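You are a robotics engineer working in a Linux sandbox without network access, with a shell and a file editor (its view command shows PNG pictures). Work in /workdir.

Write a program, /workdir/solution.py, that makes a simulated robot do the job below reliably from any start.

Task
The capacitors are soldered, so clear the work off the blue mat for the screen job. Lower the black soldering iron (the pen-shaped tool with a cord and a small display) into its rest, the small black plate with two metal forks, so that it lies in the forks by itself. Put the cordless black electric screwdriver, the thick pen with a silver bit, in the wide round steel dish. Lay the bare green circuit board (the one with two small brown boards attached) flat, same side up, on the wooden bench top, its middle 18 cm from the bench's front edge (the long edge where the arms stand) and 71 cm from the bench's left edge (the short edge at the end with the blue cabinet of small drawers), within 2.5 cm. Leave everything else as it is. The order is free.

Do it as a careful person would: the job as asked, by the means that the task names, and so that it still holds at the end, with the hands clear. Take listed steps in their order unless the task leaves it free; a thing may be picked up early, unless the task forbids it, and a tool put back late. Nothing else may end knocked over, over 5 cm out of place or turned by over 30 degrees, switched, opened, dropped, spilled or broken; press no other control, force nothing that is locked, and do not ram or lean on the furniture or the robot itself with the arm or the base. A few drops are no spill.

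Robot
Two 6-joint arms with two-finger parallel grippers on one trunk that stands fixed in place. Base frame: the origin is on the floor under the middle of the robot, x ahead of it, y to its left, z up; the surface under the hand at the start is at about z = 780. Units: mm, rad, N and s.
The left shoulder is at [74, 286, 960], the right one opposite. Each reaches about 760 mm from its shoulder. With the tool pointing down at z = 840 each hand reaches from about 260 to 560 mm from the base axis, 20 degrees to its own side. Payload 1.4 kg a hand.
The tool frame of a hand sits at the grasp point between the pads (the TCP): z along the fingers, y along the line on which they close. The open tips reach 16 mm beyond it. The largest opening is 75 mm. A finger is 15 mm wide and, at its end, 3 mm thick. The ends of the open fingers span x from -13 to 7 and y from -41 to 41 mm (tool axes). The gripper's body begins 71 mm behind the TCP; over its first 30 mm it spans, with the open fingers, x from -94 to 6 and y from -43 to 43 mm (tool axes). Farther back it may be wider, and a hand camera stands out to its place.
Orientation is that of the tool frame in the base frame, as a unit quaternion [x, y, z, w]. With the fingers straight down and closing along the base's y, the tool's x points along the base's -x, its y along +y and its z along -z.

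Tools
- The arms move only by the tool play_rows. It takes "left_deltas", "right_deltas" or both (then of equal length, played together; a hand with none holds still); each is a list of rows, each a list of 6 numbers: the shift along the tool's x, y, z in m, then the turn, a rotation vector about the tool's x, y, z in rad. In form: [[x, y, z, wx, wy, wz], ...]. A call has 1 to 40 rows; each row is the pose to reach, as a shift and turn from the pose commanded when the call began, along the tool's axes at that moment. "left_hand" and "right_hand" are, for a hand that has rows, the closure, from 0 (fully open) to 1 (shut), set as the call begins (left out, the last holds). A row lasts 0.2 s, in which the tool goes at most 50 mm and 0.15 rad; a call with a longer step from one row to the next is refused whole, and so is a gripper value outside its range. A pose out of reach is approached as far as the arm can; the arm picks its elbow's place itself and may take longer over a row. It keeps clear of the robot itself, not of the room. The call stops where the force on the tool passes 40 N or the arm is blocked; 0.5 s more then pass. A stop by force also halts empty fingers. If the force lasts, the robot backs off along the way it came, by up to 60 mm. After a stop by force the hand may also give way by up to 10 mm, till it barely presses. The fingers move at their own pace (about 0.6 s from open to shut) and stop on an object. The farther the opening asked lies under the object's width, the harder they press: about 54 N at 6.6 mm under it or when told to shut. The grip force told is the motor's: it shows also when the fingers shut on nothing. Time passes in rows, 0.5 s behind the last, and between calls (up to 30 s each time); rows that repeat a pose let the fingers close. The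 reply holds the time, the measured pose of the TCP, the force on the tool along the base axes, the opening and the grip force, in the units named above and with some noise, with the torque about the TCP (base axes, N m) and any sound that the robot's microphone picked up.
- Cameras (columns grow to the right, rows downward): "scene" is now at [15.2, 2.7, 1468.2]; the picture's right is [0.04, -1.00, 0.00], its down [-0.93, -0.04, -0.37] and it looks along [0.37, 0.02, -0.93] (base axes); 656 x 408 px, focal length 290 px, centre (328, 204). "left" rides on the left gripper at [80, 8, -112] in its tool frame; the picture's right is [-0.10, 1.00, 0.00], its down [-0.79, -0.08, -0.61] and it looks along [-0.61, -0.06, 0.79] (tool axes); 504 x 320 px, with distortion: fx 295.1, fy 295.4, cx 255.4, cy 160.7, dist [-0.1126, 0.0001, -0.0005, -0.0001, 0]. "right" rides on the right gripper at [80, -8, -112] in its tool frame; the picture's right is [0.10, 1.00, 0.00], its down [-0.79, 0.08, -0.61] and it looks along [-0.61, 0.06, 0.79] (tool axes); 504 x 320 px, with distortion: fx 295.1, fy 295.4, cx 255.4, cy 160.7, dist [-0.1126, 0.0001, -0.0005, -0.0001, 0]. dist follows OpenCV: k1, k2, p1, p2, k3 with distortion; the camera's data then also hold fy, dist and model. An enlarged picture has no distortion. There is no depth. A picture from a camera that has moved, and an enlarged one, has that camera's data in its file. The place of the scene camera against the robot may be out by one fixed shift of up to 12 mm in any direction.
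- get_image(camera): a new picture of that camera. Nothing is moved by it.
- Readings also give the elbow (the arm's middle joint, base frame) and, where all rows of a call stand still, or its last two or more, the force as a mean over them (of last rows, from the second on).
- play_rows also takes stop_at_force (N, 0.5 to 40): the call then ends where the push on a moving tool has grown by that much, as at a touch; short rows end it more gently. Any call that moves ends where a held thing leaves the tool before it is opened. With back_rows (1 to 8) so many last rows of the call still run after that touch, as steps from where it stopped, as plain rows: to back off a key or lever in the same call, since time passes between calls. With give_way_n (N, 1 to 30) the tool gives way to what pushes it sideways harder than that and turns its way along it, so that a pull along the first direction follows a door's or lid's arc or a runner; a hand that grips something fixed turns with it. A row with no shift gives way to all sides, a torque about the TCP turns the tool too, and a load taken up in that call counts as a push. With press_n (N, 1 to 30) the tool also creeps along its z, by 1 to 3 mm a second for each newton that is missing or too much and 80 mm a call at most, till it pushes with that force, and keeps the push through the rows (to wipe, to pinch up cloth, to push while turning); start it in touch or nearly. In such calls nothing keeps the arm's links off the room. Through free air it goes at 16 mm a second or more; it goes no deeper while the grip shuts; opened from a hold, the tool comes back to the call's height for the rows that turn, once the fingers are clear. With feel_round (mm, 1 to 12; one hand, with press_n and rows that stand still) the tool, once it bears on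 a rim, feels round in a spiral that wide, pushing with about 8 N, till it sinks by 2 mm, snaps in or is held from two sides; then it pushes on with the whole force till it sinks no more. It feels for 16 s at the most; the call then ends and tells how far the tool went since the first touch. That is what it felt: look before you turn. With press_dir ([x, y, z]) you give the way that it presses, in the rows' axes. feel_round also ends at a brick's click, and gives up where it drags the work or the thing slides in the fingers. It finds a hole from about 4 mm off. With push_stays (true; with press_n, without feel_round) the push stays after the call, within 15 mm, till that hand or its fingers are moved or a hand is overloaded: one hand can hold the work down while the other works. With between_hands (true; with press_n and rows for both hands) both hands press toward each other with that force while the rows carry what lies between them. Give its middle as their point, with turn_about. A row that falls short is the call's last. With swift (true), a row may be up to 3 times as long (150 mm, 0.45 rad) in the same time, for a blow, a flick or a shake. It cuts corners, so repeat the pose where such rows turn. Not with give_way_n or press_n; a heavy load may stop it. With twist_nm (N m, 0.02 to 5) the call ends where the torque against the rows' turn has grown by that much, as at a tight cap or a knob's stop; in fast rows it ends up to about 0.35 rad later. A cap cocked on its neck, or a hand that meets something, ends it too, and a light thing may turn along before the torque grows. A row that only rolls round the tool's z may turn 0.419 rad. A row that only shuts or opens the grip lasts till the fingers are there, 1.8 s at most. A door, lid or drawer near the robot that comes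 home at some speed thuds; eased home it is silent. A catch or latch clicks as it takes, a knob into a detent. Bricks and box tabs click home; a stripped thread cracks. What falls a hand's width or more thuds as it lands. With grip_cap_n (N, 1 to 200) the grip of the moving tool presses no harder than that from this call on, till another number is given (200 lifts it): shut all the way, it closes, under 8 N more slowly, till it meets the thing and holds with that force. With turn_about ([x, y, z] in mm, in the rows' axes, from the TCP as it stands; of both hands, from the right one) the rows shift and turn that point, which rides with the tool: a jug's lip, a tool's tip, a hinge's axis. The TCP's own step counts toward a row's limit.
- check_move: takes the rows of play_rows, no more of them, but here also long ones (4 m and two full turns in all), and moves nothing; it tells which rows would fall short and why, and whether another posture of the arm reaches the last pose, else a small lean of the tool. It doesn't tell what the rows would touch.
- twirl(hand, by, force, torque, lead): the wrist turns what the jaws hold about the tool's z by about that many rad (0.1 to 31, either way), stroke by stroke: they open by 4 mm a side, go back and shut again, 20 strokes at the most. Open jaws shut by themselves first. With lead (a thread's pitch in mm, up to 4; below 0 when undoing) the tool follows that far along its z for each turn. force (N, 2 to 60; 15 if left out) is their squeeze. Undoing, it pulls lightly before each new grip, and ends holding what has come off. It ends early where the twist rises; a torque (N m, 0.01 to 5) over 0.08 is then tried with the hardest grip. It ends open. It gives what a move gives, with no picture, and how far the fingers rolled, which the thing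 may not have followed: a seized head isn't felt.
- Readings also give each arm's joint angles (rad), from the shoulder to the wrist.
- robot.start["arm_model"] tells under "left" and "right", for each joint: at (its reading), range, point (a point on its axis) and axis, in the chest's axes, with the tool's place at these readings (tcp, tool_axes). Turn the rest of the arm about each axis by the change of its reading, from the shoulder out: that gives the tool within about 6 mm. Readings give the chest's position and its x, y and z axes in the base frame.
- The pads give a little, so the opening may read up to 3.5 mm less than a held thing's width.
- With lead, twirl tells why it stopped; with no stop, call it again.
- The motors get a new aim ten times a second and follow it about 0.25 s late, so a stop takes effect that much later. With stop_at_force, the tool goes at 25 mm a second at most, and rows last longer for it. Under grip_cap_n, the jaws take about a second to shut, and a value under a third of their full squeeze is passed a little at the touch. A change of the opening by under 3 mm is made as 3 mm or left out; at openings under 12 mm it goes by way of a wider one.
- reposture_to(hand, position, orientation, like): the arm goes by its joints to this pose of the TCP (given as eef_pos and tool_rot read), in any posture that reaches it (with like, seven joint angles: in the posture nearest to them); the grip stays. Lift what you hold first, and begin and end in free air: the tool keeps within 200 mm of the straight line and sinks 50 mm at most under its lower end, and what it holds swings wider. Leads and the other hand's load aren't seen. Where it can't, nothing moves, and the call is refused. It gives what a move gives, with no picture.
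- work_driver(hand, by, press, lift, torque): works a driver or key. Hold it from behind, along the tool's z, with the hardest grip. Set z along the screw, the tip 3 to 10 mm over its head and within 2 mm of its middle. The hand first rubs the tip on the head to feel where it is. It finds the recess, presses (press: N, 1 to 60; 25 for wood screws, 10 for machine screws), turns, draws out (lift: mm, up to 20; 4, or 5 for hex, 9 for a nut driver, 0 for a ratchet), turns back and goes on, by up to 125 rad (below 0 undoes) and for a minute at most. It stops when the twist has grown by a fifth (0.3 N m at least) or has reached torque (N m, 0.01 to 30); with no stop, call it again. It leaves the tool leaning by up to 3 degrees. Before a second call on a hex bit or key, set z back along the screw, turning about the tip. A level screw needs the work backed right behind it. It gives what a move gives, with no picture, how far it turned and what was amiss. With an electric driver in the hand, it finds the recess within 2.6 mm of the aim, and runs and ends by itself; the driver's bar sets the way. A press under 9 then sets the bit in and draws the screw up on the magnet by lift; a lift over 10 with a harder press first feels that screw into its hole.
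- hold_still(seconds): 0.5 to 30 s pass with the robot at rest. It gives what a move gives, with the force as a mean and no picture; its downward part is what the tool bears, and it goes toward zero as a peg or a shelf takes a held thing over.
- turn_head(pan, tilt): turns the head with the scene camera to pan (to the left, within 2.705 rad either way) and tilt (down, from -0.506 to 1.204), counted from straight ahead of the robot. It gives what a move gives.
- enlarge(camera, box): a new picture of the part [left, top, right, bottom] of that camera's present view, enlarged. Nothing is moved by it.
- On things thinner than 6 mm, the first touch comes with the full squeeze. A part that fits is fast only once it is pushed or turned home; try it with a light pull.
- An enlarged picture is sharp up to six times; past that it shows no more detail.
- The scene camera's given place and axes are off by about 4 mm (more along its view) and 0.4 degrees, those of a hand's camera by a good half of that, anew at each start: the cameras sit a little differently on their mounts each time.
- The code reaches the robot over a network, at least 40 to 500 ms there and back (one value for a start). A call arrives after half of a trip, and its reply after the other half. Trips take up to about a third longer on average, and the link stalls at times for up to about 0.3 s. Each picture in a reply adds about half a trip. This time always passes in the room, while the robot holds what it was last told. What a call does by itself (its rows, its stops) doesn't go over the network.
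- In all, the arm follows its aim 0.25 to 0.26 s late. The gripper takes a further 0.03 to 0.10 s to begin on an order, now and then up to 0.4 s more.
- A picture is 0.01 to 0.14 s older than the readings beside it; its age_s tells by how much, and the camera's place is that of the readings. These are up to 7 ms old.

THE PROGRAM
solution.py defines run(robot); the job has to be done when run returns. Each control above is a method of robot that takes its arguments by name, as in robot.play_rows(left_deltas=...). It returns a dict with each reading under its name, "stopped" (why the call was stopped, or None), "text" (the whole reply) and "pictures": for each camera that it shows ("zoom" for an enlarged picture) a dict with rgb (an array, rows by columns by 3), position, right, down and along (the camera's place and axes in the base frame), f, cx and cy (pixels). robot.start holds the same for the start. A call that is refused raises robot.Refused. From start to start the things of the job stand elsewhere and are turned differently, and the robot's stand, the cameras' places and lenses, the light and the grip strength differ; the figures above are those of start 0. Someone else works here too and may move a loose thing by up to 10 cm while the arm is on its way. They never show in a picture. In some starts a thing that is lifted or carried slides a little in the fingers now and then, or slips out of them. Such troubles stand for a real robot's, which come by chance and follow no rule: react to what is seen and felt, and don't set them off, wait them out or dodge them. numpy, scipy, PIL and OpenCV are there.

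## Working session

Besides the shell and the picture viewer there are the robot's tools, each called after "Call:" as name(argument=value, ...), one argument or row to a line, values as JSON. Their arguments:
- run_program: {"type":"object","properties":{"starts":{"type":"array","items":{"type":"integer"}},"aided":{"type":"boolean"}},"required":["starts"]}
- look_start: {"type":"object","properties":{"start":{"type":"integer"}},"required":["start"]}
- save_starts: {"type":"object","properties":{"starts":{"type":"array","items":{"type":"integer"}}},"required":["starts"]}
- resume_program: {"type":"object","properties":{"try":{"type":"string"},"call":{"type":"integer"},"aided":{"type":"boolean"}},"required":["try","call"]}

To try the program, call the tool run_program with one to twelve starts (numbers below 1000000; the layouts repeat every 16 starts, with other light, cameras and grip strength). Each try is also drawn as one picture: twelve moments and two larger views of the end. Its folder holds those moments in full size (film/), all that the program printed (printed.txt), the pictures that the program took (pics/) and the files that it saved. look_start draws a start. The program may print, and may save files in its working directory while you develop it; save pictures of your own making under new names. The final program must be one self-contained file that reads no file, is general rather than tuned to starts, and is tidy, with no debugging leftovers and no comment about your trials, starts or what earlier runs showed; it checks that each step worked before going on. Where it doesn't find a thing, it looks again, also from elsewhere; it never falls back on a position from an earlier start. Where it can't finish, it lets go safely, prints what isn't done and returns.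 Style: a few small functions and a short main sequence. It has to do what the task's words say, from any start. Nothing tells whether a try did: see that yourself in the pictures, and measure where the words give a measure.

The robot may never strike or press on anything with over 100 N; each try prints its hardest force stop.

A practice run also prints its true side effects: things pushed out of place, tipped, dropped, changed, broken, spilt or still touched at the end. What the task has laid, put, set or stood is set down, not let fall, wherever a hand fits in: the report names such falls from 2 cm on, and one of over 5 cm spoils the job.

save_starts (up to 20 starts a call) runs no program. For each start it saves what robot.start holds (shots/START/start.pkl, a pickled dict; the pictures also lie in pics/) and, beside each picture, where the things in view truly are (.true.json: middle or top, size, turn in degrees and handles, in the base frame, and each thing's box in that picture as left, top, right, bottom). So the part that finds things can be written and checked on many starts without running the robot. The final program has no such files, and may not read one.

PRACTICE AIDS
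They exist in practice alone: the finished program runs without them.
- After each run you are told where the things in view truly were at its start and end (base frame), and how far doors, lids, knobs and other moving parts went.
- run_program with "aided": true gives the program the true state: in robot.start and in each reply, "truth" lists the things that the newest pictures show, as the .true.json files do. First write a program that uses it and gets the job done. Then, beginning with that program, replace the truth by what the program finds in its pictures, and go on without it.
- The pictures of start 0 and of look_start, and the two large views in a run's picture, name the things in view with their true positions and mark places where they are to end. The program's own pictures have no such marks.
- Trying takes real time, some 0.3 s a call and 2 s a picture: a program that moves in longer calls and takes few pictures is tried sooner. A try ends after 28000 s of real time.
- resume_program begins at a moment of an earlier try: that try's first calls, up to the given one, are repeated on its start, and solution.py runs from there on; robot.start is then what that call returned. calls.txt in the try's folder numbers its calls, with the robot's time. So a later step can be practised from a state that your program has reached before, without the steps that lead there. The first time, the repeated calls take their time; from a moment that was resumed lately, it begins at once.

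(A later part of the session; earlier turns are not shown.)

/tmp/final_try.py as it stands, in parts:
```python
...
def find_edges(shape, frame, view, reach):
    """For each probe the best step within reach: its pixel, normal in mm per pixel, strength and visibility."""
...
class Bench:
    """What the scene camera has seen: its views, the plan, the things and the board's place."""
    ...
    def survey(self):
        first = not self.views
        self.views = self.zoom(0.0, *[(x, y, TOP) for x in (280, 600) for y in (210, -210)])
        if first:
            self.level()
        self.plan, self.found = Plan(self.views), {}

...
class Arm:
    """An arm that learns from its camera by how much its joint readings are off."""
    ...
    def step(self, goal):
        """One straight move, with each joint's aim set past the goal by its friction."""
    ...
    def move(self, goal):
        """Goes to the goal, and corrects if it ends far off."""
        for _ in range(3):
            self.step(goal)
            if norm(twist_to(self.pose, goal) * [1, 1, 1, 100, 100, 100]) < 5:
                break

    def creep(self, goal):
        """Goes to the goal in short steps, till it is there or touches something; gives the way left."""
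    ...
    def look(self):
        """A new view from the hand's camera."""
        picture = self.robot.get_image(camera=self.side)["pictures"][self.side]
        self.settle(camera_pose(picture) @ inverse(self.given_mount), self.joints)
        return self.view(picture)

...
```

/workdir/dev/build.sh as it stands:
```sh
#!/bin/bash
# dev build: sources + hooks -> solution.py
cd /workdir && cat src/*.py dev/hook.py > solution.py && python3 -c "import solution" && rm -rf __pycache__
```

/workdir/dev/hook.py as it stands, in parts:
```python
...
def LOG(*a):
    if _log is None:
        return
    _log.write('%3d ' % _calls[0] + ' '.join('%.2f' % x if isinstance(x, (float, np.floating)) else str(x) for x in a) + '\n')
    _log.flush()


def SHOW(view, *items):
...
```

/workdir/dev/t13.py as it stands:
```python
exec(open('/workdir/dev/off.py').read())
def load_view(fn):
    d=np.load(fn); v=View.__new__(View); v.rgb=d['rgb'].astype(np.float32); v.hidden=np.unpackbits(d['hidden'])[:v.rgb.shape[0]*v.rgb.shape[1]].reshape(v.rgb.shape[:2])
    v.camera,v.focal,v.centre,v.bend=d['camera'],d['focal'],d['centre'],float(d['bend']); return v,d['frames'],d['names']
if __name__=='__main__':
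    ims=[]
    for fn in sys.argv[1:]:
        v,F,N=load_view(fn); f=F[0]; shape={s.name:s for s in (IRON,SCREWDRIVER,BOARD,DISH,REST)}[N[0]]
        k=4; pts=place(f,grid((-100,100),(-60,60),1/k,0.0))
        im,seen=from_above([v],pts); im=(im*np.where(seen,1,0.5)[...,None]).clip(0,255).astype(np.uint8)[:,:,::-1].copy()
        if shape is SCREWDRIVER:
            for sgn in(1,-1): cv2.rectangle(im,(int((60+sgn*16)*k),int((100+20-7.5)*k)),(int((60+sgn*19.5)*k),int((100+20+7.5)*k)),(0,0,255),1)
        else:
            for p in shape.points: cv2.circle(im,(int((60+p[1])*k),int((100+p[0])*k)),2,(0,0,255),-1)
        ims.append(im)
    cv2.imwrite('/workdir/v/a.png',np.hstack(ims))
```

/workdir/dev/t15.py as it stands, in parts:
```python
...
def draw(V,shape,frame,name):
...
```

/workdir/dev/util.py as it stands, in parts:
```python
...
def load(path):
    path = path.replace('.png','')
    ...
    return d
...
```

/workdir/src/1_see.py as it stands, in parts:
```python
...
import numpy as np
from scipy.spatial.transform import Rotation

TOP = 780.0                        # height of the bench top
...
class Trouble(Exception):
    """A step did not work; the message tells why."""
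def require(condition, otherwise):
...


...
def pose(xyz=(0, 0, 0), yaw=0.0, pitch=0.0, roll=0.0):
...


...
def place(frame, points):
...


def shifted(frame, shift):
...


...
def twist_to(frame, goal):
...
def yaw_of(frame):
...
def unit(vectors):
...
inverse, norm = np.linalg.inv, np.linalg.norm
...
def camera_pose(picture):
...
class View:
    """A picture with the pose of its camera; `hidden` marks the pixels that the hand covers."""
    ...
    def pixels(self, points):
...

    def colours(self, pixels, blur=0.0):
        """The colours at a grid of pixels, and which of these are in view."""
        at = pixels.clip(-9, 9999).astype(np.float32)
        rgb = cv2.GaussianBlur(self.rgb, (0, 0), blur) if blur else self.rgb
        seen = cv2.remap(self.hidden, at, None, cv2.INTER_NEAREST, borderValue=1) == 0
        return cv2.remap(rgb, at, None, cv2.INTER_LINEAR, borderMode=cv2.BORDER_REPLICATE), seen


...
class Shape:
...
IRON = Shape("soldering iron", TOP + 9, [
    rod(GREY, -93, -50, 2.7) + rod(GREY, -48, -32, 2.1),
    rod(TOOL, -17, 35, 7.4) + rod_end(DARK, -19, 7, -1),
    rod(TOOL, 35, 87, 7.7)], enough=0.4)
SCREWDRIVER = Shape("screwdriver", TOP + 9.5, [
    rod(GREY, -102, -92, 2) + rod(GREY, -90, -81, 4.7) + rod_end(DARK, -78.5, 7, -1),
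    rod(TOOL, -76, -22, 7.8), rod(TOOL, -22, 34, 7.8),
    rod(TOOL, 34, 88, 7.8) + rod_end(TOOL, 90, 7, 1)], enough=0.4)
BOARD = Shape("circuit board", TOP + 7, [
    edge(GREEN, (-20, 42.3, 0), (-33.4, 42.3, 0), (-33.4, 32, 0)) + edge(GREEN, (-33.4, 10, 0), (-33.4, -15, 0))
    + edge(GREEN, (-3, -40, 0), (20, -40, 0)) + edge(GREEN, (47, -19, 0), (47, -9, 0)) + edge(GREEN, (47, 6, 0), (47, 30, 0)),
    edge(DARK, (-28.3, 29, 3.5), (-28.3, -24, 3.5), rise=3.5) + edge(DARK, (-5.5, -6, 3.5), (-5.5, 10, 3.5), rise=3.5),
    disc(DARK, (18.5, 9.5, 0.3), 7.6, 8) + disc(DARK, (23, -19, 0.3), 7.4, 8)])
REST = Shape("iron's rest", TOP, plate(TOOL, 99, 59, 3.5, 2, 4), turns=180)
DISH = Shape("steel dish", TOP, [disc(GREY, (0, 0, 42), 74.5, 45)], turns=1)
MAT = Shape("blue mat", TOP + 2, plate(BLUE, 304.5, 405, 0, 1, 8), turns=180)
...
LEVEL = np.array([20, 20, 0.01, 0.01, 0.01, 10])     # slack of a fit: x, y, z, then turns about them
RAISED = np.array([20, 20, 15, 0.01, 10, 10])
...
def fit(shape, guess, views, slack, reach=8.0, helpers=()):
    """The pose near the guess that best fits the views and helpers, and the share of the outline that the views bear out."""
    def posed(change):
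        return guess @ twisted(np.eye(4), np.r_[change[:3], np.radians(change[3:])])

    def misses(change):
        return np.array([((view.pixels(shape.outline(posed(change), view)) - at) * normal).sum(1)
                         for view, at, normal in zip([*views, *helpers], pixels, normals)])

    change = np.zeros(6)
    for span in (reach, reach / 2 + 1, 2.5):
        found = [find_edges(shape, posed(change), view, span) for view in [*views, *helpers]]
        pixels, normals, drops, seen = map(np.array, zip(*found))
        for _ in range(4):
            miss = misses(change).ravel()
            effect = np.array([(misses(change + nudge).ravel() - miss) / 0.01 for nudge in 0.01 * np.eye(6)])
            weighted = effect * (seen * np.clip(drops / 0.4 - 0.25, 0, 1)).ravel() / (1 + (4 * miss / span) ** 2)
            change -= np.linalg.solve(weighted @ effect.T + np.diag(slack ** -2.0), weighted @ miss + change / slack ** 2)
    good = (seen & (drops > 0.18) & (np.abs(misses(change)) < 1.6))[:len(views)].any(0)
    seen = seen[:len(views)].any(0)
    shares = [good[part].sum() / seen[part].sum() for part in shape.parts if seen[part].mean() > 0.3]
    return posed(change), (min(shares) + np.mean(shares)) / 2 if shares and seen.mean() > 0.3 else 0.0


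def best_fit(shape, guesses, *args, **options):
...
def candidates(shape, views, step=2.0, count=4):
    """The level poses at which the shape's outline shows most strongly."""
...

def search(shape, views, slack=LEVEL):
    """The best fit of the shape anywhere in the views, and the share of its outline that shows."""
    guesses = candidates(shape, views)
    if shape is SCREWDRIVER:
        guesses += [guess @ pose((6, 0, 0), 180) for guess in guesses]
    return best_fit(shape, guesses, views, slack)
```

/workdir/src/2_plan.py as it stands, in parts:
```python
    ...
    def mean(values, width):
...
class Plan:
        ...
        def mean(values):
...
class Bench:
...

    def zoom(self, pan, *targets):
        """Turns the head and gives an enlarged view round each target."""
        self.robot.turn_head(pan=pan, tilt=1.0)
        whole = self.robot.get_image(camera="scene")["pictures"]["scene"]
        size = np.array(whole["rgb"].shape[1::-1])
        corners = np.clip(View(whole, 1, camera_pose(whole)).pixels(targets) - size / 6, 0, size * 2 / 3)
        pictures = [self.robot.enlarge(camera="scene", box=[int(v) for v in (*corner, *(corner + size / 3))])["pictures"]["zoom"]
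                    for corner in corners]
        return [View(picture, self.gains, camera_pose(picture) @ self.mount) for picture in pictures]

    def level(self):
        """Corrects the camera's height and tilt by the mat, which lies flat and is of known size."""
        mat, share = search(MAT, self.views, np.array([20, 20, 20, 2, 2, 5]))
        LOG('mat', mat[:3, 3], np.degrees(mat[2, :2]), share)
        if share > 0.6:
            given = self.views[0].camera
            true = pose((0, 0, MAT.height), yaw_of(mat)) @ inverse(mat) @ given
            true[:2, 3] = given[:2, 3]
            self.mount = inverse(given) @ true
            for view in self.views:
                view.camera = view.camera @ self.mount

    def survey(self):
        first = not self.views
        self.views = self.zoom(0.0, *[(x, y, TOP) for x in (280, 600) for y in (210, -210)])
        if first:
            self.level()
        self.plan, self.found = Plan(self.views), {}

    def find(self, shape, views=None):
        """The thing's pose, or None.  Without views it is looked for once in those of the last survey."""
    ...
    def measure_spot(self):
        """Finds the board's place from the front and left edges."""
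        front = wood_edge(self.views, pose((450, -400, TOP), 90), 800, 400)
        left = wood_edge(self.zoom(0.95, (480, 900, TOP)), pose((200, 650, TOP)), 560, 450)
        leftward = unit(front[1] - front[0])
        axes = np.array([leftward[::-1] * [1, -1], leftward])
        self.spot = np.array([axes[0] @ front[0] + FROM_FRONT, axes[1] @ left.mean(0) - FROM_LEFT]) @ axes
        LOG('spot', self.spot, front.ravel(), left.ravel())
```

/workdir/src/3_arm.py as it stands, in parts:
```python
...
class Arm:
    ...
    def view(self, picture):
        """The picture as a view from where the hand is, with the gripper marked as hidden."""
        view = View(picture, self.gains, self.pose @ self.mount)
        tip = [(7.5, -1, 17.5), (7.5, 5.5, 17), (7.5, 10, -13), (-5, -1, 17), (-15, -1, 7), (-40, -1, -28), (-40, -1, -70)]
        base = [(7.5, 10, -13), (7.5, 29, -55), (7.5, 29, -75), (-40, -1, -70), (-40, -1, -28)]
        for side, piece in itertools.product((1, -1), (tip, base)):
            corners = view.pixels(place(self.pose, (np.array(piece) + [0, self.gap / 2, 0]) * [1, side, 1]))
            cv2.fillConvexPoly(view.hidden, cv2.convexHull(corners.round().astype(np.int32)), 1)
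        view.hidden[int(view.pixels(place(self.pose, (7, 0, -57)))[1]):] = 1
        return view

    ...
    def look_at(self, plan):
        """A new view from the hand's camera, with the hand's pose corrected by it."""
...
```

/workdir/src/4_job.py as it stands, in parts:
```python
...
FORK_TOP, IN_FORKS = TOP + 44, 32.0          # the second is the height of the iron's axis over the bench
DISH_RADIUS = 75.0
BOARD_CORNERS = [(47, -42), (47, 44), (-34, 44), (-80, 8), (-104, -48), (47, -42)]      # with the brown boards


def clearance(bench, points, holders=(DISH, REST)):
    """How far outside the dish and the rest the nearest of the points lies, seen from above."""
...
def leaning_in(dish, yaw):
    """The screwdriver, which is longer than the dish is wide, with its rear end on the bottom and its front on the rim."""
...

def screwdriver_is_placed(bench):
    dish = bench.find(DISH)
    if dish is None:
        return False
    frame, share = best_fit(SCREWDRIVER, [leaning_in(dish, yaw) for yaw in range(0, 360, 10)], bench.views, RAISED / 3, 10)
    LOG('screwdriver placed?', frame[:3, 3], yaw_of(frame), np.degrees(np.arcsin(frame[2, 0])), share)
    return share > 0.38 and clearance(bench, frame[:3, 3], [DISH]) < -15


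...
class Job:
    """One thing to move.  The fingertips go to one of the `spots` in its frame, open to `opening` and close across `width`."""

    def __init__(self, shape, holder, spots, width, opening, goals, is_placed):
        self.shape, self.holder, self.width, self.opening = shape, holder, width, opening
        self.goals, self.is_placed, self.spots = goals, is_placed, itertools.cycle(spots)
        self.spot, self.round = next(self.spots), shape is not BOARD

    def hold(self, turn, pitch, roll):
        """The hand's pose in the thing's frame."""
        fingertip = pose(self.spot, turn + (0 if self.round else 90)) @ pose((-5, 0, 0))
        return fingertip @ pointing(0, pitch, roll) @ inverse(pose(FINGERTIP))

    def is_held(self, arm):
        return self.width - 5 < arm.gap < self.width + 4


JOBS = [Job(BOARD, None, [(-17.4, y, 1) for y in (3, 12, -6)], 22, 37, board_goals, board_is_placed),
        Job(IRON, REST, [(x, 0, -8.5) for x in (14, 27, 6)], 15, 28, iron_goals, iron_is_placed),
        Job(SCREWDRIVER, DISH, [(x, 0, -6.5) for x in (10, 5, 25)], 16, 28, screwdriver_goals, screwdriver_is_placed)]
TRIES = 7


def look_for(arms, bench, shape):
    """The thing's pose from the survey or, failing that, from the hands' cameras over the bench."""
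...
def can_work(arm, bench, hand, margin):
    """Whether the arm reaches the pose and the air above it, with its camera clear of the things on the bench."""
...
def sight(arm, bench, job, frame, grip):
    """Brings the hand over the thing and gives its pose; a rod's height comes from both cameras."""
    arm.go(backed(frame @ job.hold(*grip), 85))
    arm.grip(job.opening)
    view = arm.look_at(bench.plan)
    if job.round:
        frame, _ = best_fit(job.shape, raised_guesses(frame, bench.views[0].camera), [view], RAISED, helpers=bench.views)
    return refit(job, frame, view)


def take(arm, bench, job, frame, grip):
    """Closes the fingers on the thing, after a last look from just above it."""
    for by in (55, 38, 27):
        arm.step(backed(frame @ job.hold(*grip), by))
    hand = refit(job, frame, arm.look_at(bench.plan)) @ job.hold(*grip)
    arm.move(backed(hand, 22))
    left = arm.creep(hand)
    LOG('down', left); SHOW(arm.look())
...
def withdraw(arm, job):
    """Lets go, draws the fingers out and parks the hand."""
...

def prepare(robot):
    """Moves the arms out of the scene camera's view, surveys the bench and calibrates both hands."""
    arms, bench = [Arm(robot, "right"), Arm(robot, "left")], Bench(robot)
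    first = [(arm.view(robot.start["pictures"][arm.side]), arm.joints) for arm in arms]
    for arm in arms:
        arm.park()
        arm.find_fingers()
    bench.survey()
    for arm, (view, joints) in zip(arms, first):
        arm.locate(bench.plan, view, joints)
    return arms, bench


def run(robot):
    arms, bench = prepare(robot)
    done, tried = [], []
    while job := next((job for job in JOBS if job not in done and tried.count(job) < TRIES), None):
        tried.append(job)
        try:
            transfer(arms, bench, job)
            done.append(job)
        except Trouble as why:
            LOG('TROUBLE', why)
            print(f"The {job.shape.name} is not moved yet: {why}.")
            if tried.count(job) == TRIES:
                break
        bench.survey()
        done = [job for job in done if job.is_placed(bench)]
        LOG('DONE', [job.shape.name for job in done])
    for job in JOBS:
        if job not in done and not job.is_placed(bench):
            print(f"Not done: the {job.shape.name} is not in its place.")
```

```bash
cd /workdir && cp -r src src_v3 && python3 - <<'EOF'
import re
def sub(fn, a, b):
    s=open(fn).read(); assert s.count(a)==1,(fn,a,s.count(a)); open(fn,'w').write(s.replace(a,b))

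# scale correction: wider reach
sub('src/1_see.py','''def search(shape, views, slack=LEVEL):
    """The best fit of the shape anywhere in the views, and the share of its outline that shows."""
    guesses = candidates(shape, views)
    if shape is SCREWDRIVER:
        guesses += [guess @ pose((6, 0, 0), 180) for guess in guesses]
    return best_fit(shape, guesses, views, slack)
''','''def search(shape, views):
    """The best fit of the shape anywhere in the views, and the share of its outline that shows."""
    guesses = candidates(shape, views)
    if shape is SCREWDRIVER:
        guesses += [guess @ pose((6, 0, 0), 180) for guess in guesses]
    return best_fit(shape, guesses, views, LEVEL)


def roll_of(frame, view):
    """By how much the screwdriver has rolled from lying with its keys to the side.

    The keys, and the lettering opposite them, show as grey on the bluish body.
    """
    along, around = np.arange(-70, 62, 0.5), np.radians(np.arange(-180, 180, 5))
    normals = np.c_[0 * around, -np.sin(around), np.cos(around)] @ frame[:3, :3].T
    rgb, _ = view.colours(view.pixels(place(frame, along[:, None, None] * [1, 0, 0]) + 7.8 * normals))
    hue = (rgb[..., 2] - rgb[..., 0]) / (rgb[..., 2] + rgb[..., 0] + 10)
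    facing = np.clip(3 * normals @ unit(view.camera[:3, 3] - frame[:3, 3]) - 0.6, 0, 1)
    keys, lettering = (((np.median(hue, axis=0) - hue)[(start < along) & (along < end)].mean(0) * facing)
                       for start, end in ((-23, 1), (29, 51)))
    score = gaussian_filter1d(np.roll(keys, -18) + np.roll(lettering, 18), 2, mode="wrap")
    LOG('roll', np.degrees(around[score.argmax()]), score.max() * 100)
    return np.degrees(around[score.argmax()]) if score.max() > 0.02 else 0.0
''')
sub('src/1_see.py','from scipy.spatial.transform import Rotation','from scipy.ndimage import gaussian_filter1d\nfrom scipy.spatial.transform import Rotation')
sub('src/2_plan.py','mat, share = search(MAT, self.views, np.array([20, 20, 20, 2, 2, 5]))','mat, share = best_fit(MAT, candidates(MAT, self.views), self.views, np.array([20, 20, 20, 2, 2, 5]), 22)')
sub('src/2_plan.py','''    def zoom(self, pan, *targets):
        """Turns the head and gives an enlarged view round each target."""''','''    def zoom(self, pan, targets, times=3):
        """Turns the head and gives an enlarged view round each target."""''')
sub('src/2_plan.py','''        corners = np.clip(View(whole, 1, camera_pose(whole)).pixels(targets) - size / 6, 0, size * 2 / 3)
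        pictures = [self.robot.enlarge(camera="scene", box=[int(v) for v in (*corner, *(corner + size / 3))])["pictures"]["zoom"]
''','''        part = size / times
        corners = np.clip(View(whole, 1, camera_pose(whole)).pixels(targets) - part / 2, 0, size - part)
        pictures = [self.robot.enlarge(camera="scene", box=[int(v) for v in (*corner, *(corner + part))])["pictures"]["zoom"]
''')
sub('src/2_plan.py','self.zoom(0.0, *[(x, y, TOP) for x in (280, 600) for y in (210, -210)])','self.zoom(0.0, [(x, y, TOP) for x in (280, 600) for y in (210, -210)])')
sub('src/2_plan.py','self.zoom(0.95, (480, 900, TOP))','self.zoom(0.95, [(480, 900, TOP)])')

sub('src/4_job.py','''def screwdriver_is_placed(bench):
    dish = bench.find(DISH)
    if dish is None:
        return False
    frame, share = best_fit(SCREWDRIVER, [leaning_in(dish, yaw) for yaw in range(0, 360, 10)], bench.views, RAISED / 3, 10)
    LOG('screwdriver placed?', frame[:3, 3], yaw_of(frame), np.degrees(np.arcsin(frame[2, 0])), share)
    return share > 0.38 and clearance(bench, frame[:3, 3], [DISH]) < -15
''','''def in_dish(bench):
    """The screwdriver's pose, if it lies in the dish, else None."""
    dish = bench.find(DISH)
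    if dish is None:
        return None
    frame, share = best_fit(SCREWDRIVER, [leaning_in(dish, yaw) for yaw in range(0, 360, 10)], bench.views, RAISED / 3, 10)
    LOG('screwdriver placed?', frame[:3, 3], yaw_of(frame), np.degrees(np.arcsin(frame[2, 0])), share)
    return frame if share > 0.38 and clearance(bench, frame[:3, 3], [DISH]) < -15 else None


def screwdriver_is_placed(bench):
    return in_dish(bench) is not None


def roll_in_dish(bench):
    """The screwdriver's pose in the dish and by how much it has rolled, from a close view."""
    frame = in_dish(bench)
    require(frame is not None, "it is not in the dish")
    view, = bench.zoom(0.0, [frame[:3, 3]], 5)
    frame, _ = fit(SCREWDRIVER, frame, [view], LEVEL / 4, 3)
    SHOW(view, SCREWDRIVER, frame)
    return frame, roll_of(frame, view)
''')

sub('src/4_job.py','''    view = arm.look_at(bench.plan)
    if job.holder:
        holder, share = fit(job.holder, bench.find(job.holder), [view], LEVEL / 4)
        LOG('holder', twist_to(bench.find(job.holder), holder) * [1, 1, 1, 57, 57, 57], share); SHOW(view, job.holder, holder)
        require(share > 0.4 and norm(holder[:3, 3] - bench.find(job.holder)[:3, 3]) < 8, f"the {job.holder.name} has been moved")
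    slack = np.array([1, 0.01, 1, 0.01, 1, 0.01] if job.round else [0.01, 1, 1, 1, 0.01, 0.01])
    frame, share = fit(job.shape, arm.pose @ held, [view], slack)
    LOG('in hand', twist_to(np.eye(4), inverse(arm.pose @ held) @ frame) * [1, 1, 1, 57, 57, 57], share); SHOW(view, job.shape, frame)
    return inverse(arm.pose) @ frame if share > 0.6 else held
''','''    view = arm.look_at(bench.plan)
    slack = np.array([1, 0.01, 1, 0.01, 1, 0.01] if job.round else [0.01, 1, 1, 1, 0.01, 0.01])
    frame, share = fit(job.shape, arm.pose @ held, [view], slack)
    LOG('in hand', twist_to(np.eye(4), inverse(arm.pose @ held) @ frame) * [1, 1, 1, 57, 57, 57], share); SHOW(view, job.shape, frame)
    if share > 0.6:
        held = inverse(arm.pose) @ frame
    if job.holder:
        view.hide(place(arm.pose @ held, list(itertools.product((-60, 100), (-8, 8), (-4, 4)))))
        holder, share = fit(job.holder, bench.find(job.holder), [view], LEVEL / 4)
        LOG('holder', twist_to(bench.find(job.holder), holder) * [1, 1, 1, 57, 57, 57], share); SHOW(view, job.holder, holder)
        require(share > 0.4 and norm(holder[:3, 3] - bench.find(job.holder)[:3, 3]) < 8, f"the {job.holder.name} has been moved")
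    return held
''')
sub('src/1_see.py','''    def colours(self, pixels, blur=0.0):''','''    def hide(self, corners):
        """Marks the pixels that a convex body with these corners covers."""
        cv2.fillConvexPoly(self.hidden, cv2.convexHull(self.pixels(corners).round().astype(np.int32)), 1)

    def colours(self, pixels, blur=0.0):''')
sub('src/3_arm.py','''            corners = view.pixels(place(self.pose, (np.array(piece) + [0, self.gap / 2, 0]) * [1, side, 1]))
            cv2.fillConvexPoly(view.hidden, cv2.convexHull(corners.round().astype(np.int32)), 1)
''','''            view.hide(place(self.pose, (np.array(piece) + [0, self.gap / 2, 0]) * [1, side, 1]))
''')
EOF
cat > dev/t19.py <<'EOF'
# holder check with the held thing masked
exec(open('/workdir/dev/t13.py').read().split("if __name__")[0])
import itertools
ims=[]
for r in sys.argv[1:]:
    fs=sorted(glob.glob(r+'/view_*.npz')); out=[]
    for a,b in zip(fs,fs[1:]):
        v,F,N=load_view(a)
        if len(N) and N[0] in(REST.name,DISH.name):
            shape=REST if N[0]==REST.name else DISH
            _,G,_=load_view(b)
            s0=fit(shape,F[0],[v],LEVEL/4)[1]
            v.hide(place(G[0],list(itertools.product((-60,100),(-8,8),(-4,4)))))
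            f,s1=fit(shape,F[0],[v],LEVEL/4)
            moved=[fit(shape,shifted(F[0],d),[v],LEVEL/4) for d in((15,0,0),(-15,0,0),(0,15,0),(0,-15,0),(0,30,0),(0,-30,0),(0,70,0),(0,-70,0),(30,30,0))]
            out.append('%s %.2f>%.2f (%s)'%(shape.name[:4],s0,s1,' '.join('%.1f'%s for _,s in moved)))
            if shape is REST and len(ims)<12: ims.append(draw(v,[(shape,f)],k=1)[:260,100:400])
    print(r[5:],' | '.join(out[:2]+out[-1:] if len(out)>2 else out))
while len(ims)%4: ims.append(ims[0]*0)
cv2.imwrite('v/a.png',np.vstack([np.hstack(ims[i:i+4]) for i in range(0,len(ims),4)]))
EOF
python3 dev/t19.py runs/014_start{11,12,16,17} runs/013_start{5,8,10} runs/014_start7
```

```text
014_start11 iron 0.64>0.00 (0.1 0.1 1.0 0.0 0.7 0.0 0.4 0.0 0.2) | stee 0.71>0.75 (0.8 0.8 0.8 0.8 0.8 0.7 0.0 0.0 0.1)
014_start12 iron 0.62>0.90 (0.1 0.1 0.9 0.3 0.4 0.3 0.2 0.0 0.2) | stee 0.77>0.81 (0.8 0.8 0.8 0.8 0.8 0.8 0.0 0.0 0.0)
014_start16 iron 0.62>1.00 (0.1 0.1 0.9 0.3 0.6 0.3 0.2 0.0 0.2) | stee 0.84>0.90 (0.4 0.9 0.9 0.9 0.2 0.3 0.1 0.1 0.2)
014_start17 iron 0.62>0.89 (0.1 0.1 0.9 0.9 0.2 0.3 0.1 0.0 0.2) | stee 0.91>0.97 (0.9 0.2 0.9 0.9 0.8 0.9 0.1 0.0 0.0)
013_start5 iron 0.50>1.00 (0.0 0.0 1.0 0.0 0.7 0.0 0.4 0.0 0.2) | stee 0.89>0.93 (0.3 0.9 0.9 0.9 0.1 0.9 0.2 0.0 0.2)
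013_start8 iron 0.50>0.70 (0.1 0.0 0.7 0.7 0.2 0.0 0.2 0.0 0.2) | stee 0.63>0.67 (0.7 0.7 0.7 0.7 0.8 0.7 0.1 0.0 0.1)
013_start10 iron 0.76>0.90 (0.1 0.1 0.8 0.3 0.4 0.3 0.2 0.0 0.2) | stee 0.89>0.93 (0.9 0.9 0.9 0.9 0.8 0.9 0.0 0.0 0.1)Traceback (most recent call last):
  File "/workdir/dev/t19.py", line 13, in <module>
    v.hide(place(G[0],list(itertools.product((-60,100),(-8,8),(-4,4)))))
                 ~^^^
IndexError: index 0 is out of bounds for axis 0 with size 0
```

View /workdir/v/a.png

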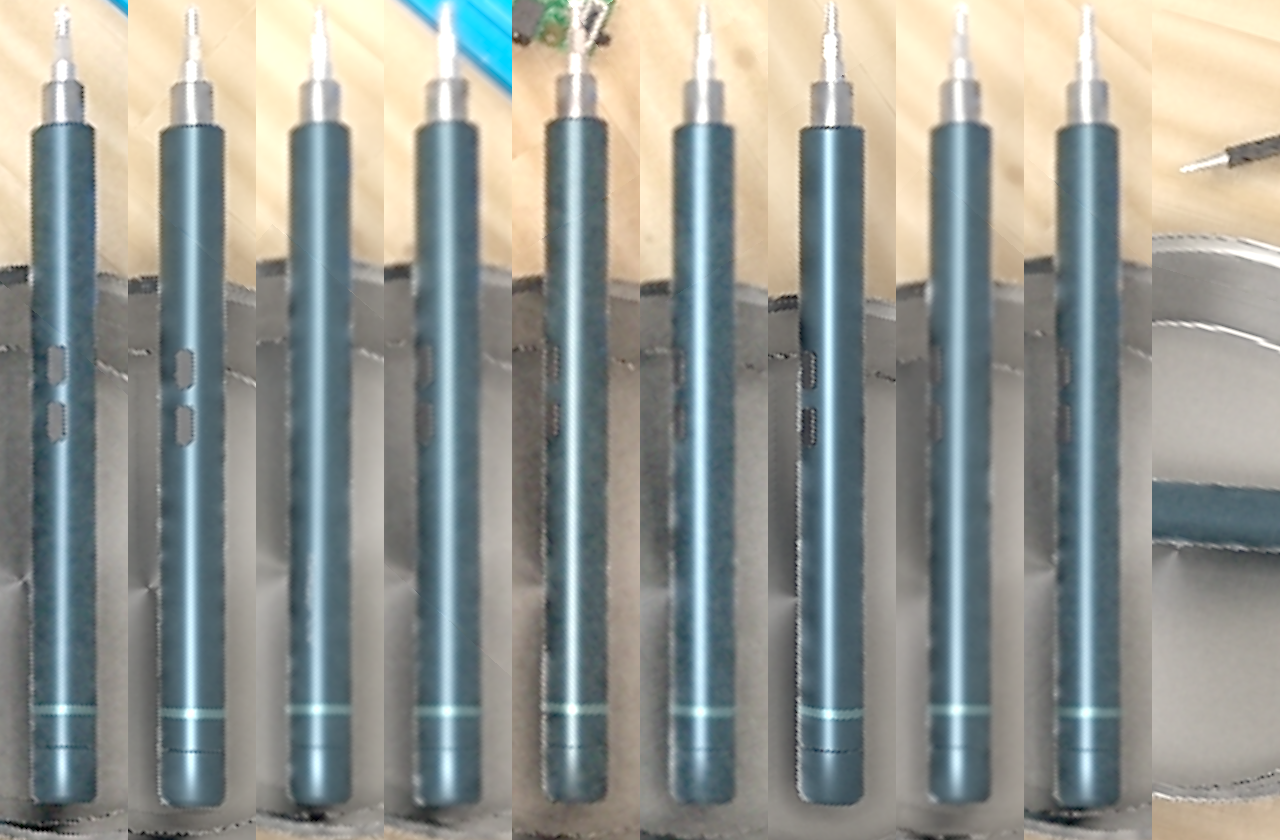

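```bash
cd /workdir && cat > dev/t19.py <<'EOF'
# holder check with the held thing masked
exec(open('/workdir/dev/t13.py').read().split("if __name__")[0])
import itertools
ims=[]
for r in sys.argv[1:]:
    fs=sorted(glob.glob(r+'/view_*.npz')); out=[]; rel=None
    for a,b in list(zip(fs,fs[1:]))[::-1]:
        v,F,N=load_view(a)
        if len(N) and N[0]==REST.name:
            shape=REST
            _,G,_=load_view(b)
            if len(G): rel=inverse(v.camera)@G[0]
            s0=fit(shape,F[0],[v],LEVEL/4)[1]
            v.hide(place(v.camera@rel,list(itertools.product((-60,100),(-8,8),(-4,4)))))
            f,s1=fit(shape,F[0],[v],LEVEL/4)
            seen=find_edges(shape,f,v,2.5)[3]
            out.append('%.2f>%.2f seen %.2f'%(s0,s1,seen.mean()))
            if len(ims)<12: ims.append(draw(v,[(shape,f)],k=1)[:260,100:400])
    print(r[5:],' | '.join(out))
while len(ims)%4: ims.append(ims[0]*0)
cv2.imwrite('v/a.png',np.vstack([np.hstack(ims[i:i+4]) for i in range(0,len(ims),4)]))
EOF
python3 dev/t19.py runs/014_start{11,12,16,17} runs/013_start{5,8} runs/014_start7
```

```text
014_start11 0.64>0.00 seen 0.29
014_start12 0.62>0.90 seen 0.62
014_start16 0.62>1.00 seen 0.62
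014_start17 0.62>0.89 seen 0.55
013_start5 0.50>1.00 seen 0.29
013_start8 0.50>0.70 seen 0.33
014_start7 0.54>0.62 seen 0.33 | 0.31>0.62 seen 0.36 | 0.35>0.62 seen 0.36 | 0.30>0.62 seen 0.37 | 0.36>0.62 seen 0.37 | 0.45>0.57 seen 0.37
```

View /workdir/v/a.png

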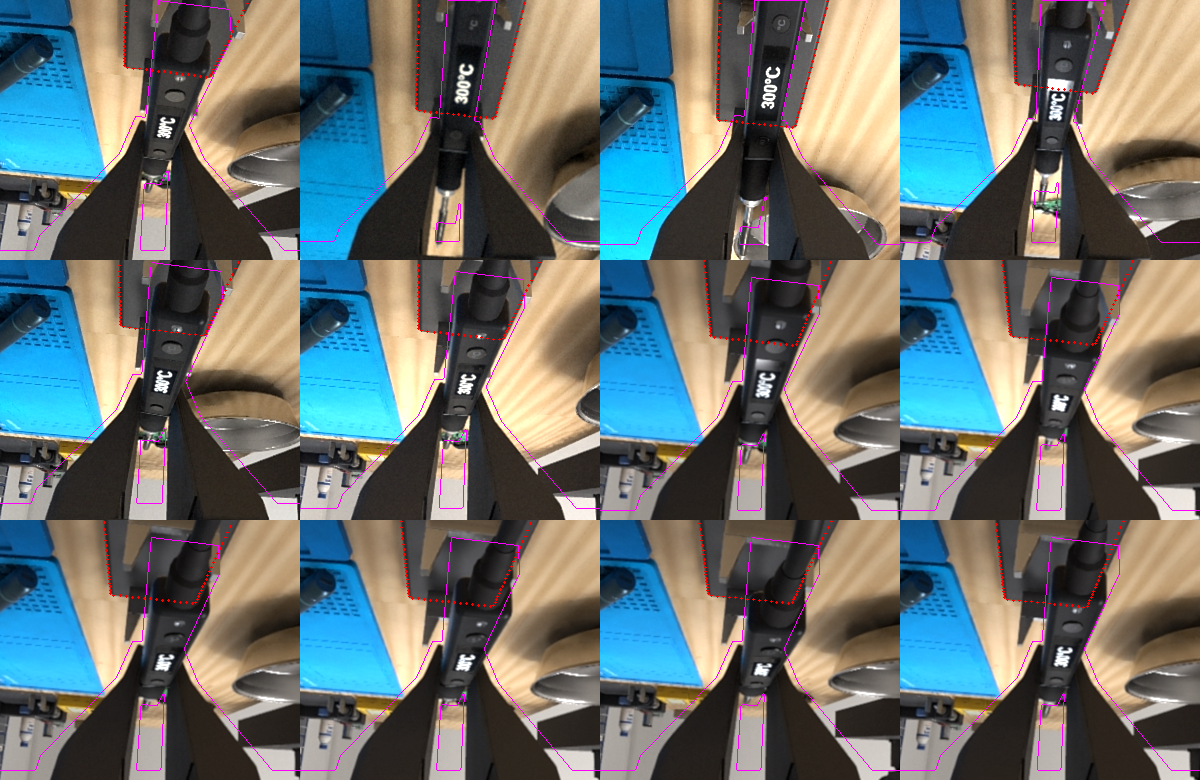

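```bash
cd /workdir && python3 - <<'EOF'
def sub(fn, a, b):
    s=open(fn).read(); assert s.count(a)==1,(fn,a,s.count(a)); open(fn,'w').write(s.replace(a,b))
sub('src/1_see.py','''    shares = [good[part].sum() / seen[part].sum() for part in shape.parts if seen[part].mean() > 0.3]
    return posed(change), (min(shares) + np.mean(shares)) / 2 if shares and seen.mean() > 0.3 else 0.0
''','''    shares = [good[part].sum() / seen[part].sum() for part in shape.parts if seen[part].mean() > 0.3] or [0.0]
    return posed(change), (min(shares) + np.mean(shares)) / 2 * min(seen.mean() / 0.35, 1)
''')
sub('src/4_job.py','require(share > 0.4 and norm(holder','require(share > 0.33 and norm(holder')
sub('src/4_job.py','''JOBS = [Job(BOARD, None, [(-17.4, y, 1) for y in (3, 12, -6)], 22, 37, board_goals, board_is_placed),
        Job(IRON, REST, [(x, 0, -8.5) for x in (14, 27, 6)], 15, 28, iron_goals, iron_is_placed),
        Job(SCREWDRIVER, DISH, [(x, 0, -6.5) for x in (10, 5, 25)], 16, 28, screwdriver_goals, screwdriver_is_placed)]
TRIES = 7


''','')
sub('src/4_job.py','''    """One thing to move.  The fingertips go to one of the `spots` in its frame, open to `opening` and close across `width`."""

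    def __init__(self, shape, holder, spots, width, opening, goals, is_placed):
        self.shape, self.holder, self.width, self.opening = shape, holder, width, opening
        self.goals, self.is_placed, self.spots = goals, is_placed, itertools.cycle(spots)
        self.spot, self.round = next(self.spots), shape is not BOARD
''','''    """One piece of work.  The fingertips go to one of the `spots` in the thing's frame, open to `opening` and close across `width`."""

    def __init__(self, title, work, is_done, shape, spots, width, opening, goals=None, holder=None):
        self.title, self.work, self.is_done, self.shape = title, work, is_done, shape
        self.width, self.opening, self.goals, self.holder = width, opening, goals, holder
        self.spots = itertools.cycle(spots)
        self.spot, self.round = next(self.spots), shape is not BOARD
''')
sub('src/4_job.py','''    return frame, roll_of(frame, view)
''','''    return frame, roll_of(frame, view)


def screwdriver_is_unrolled(bench):
    try:
        return abs(roll_in_dish(bench)[1]) < ROLLED
    except Trouble:
        return False
''')
sub('src/4_job.py','DISH_RADIUS = 75.0\n','DISH_RADIUS = 75.0\nROLLED = 35.0                                # from this angle on, the screwdriver counts as rolled over\n')
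s=open('src/4_job.py').read()
i=s.index('def prepare(robot):'); j=s.index('def run(robot):')
new_roll='''def choose_stroke(arms, bench, job, frame, turn):
    """The arm, its grip, and the first and last roll of the longest stroke toward this turn about the screwdriver's axis."""
    for most, pitch, middle, arm in itertools.product((70, 50, 30), (4, -5, 13, 22), (0, 12, -12), arms):
        rolls = middle + np.clip(turn, -most, most) * np.array([-0.5, 0.5])
        if all(can_work(arm, bench, frame @ pose(roll=roll) @ job.hold(180, pitch, 0), 0.16) for roll in rolls):
            LOG('stroke', arm.side, pitch, rolls)
            return arm, (180, pitch, 0), rolls
    raise Trouble("no hand reaches it")


def roll_back(arms, bench, job):
    """Turns the screwdriver where it lies in the dish, if it has rolled over."""
    frame, roll = roll_in_dish(bench)
    if abs(roll) >= ROLLED:
        turn_in_dish(arms, bench, job, frame, -roll)


def turn_in_dish(arms, bench, job, frame, turn):
    arm, grip, (first, last) = choose_stroke(arms, bench, job, frame, turn)
    try:
        take(arm, bench, job, sight(arm, bench, job, frame, grip) @ pose(roll=first), grip)
        axis = arm.pose @ inverse(job.hold(*grip))
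        for part in (0.5, 1):
            arm.step(axis @ pose(roll=part * (last - first)) @ job.hold(*grip))
        left = arm.creep(shifted(arm.pose, (0, 0, -10)))
        LOG('put down: height', left - 10); SHOW(arm.look())
    finally:
        withdraw(arm, job)


# ---------------------------------------------------------------- the main sequence

TRIES = 7


def list_jobs():
    return [Job("lay the circuit board on the bench", transfer, board_is_placed,
                BOARD, [(-17.4, y, 1) for y in (3, 12, -6)], 22, 37, board_goals),
            Job("lower the soldering iron into its rest", transfer, iron_is_placed,
                IRON, [(x, 0, -8.5) for x in (14, 27, 6)], 15, 28, iron_goals, REST),
            Job("put the screwdriver in the dish", transfer, screwdriver_is_placed,
                SCREWDRIVER, [(x, 0, -6.5) for x in (10, 5, 25)], 16, 28, screwdriver_goals, DISH),
            Job("leave the screwdriver the right way up", roll_back, screwdriver_is_unrolled,
                SCREWDRIVER, [(x, 0, -9) for x in (12, 20)], 16, 32)]


'''
new_run='''def run(robot):
    arms, bench = prepare(robot)
    jobs, done, tried = list_jobs(), [], []
    while job := next((job for job in jobs if job not in done and tried.count(job) < TRIES), None):
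        tried.append(job)
        try:
            job.work(arms, bench, job)
            done.append(job)
        except Trouble as why:
            LOG('TROUBLE', why)
            print(f"Could not {job.title} yet: {why}.")
            if tried.count(job) == TRIES:
                break
        bench.survey()
        done = [job for job in done if job.is_done(bench)]
        LOG('DONE', [job.shape.name for job in done])
    for job in jobs:
        if job not in done and not job.is_done(bench):
            print(f"Not done: {job.title}.")
    EXTRA(arms, bench, jobs)
'''
open('src/4_job.py','w').write(s[:i]+new_roll+s[i:j]+new_run)
EOF
cat >> dev/hook.py <<'EOF'


def EXTRA(arms, bench, jobs):
    """experiment: roll the screwdriver on purpose"""
    import random
    plans = [[45, 60, 60, 60, 60, 60, 60], [-60, -60, -60, -60, -60, -55], [70, 50, -60], [-40, -70, 60], [30, 70, 70, -70, -25], [-70, -70, 70, 30]]
    dish = bench.find(DISH)[:2, 3]
    known = np.array([(344, -48), (265, 17), (261, -20), (305, -57), (323, -4), (253, -68)])
    plan = plans[int(norm(known - dish, axis=1).argmin())]
    LOG('EXTRA', plan)
    for turn in plan:
        try:
            frame, roll = roll_in_dish(bench)
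            LOG('TURN', turn)
            turn_in_dish(arms, bench, jobs[3], frame, turn)
        except Trouble as why:
            LOG('TROUBLE', why)
        bench.survey()
    try:
        roll_in_dish(bench)
    except Trouble as why:
        LOG('TROUBLE', why)
EOF
cat > dev/t20.py <<'EOF'
exec(open('/workdir/dev/off.py').read())
LOG=lambda *a: print(*a,end=' | ') if a[0] in('stroke',) else None
class R:
    def check_move(s,**k): return {"text":""}
r=R(); r.start=pickle.load(open('/workdir/shots/0/start.pkl','rb'))
arms=[Arm(r,'right'),Arm(r,'left')]; job=list_jobs()[3]
for d,yaw in (((344,-48),-135),((265,17),-120),((261,-20),-120),((305,-57),-135),((253,-68),-120),((315,66),-135),((270,-85),-150),((245,15),-120)):
    b=Bench(r); b.found={DISH:pose([*d,TOP]),REST:pose([410,-220,TOP],-90)}
    print(d,end=' ')
    for turn in (70,-70):
        try: choose_stroke(arms,b,job,leaning_in(b.found[DISH],yaw)@pose(pitch=-3),turn)
        except Trouble as e: print(e)
    print()
EOF
python3 dev/t20.py; dev/build.sh
```

```text
(344, -48) stroke right 4 [-35.  35.] | stroke right 4 [ 35. -35.] | 
(265, 17) stroke right 4 [-35.  35.] | stroke right 4 [ 35. -35.] | 
(261, -20) stroke right 4 [-35.  35.] | stroke right 4 [ 35. -35.] | 
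(305, -57) stroke right 4 [-35.  35.] | stroke right 4 [ 35. -35.] | 
(253, -68) stroke right 4 [-35.  35.] | stroke right 4 [ 35. -35.] | 
(315, 66) stroke right 4 [-35.  35.] | stroke right 4 [ 35. -35.] | 
(270, -85) stroke right 4 [-35.  35.] | stroke right 4 [ 35. -35.] | 
(245, 15) stroke right 4 [-35.  35.] | stroke right 4 [ 35. -35.] | 
```

```bash
cd /workdir && sed -i 's/\[-60, -60, -60, -60, -60, -55\]/[-60, -60, -60, -60, -30]/; s/\[45, 60, 60, 60, 60, 60, 60\]/[45, 70, 70, 70, 70, 70]/' dev/hook.py && dev/build.sh
```

```text
(no output)
```

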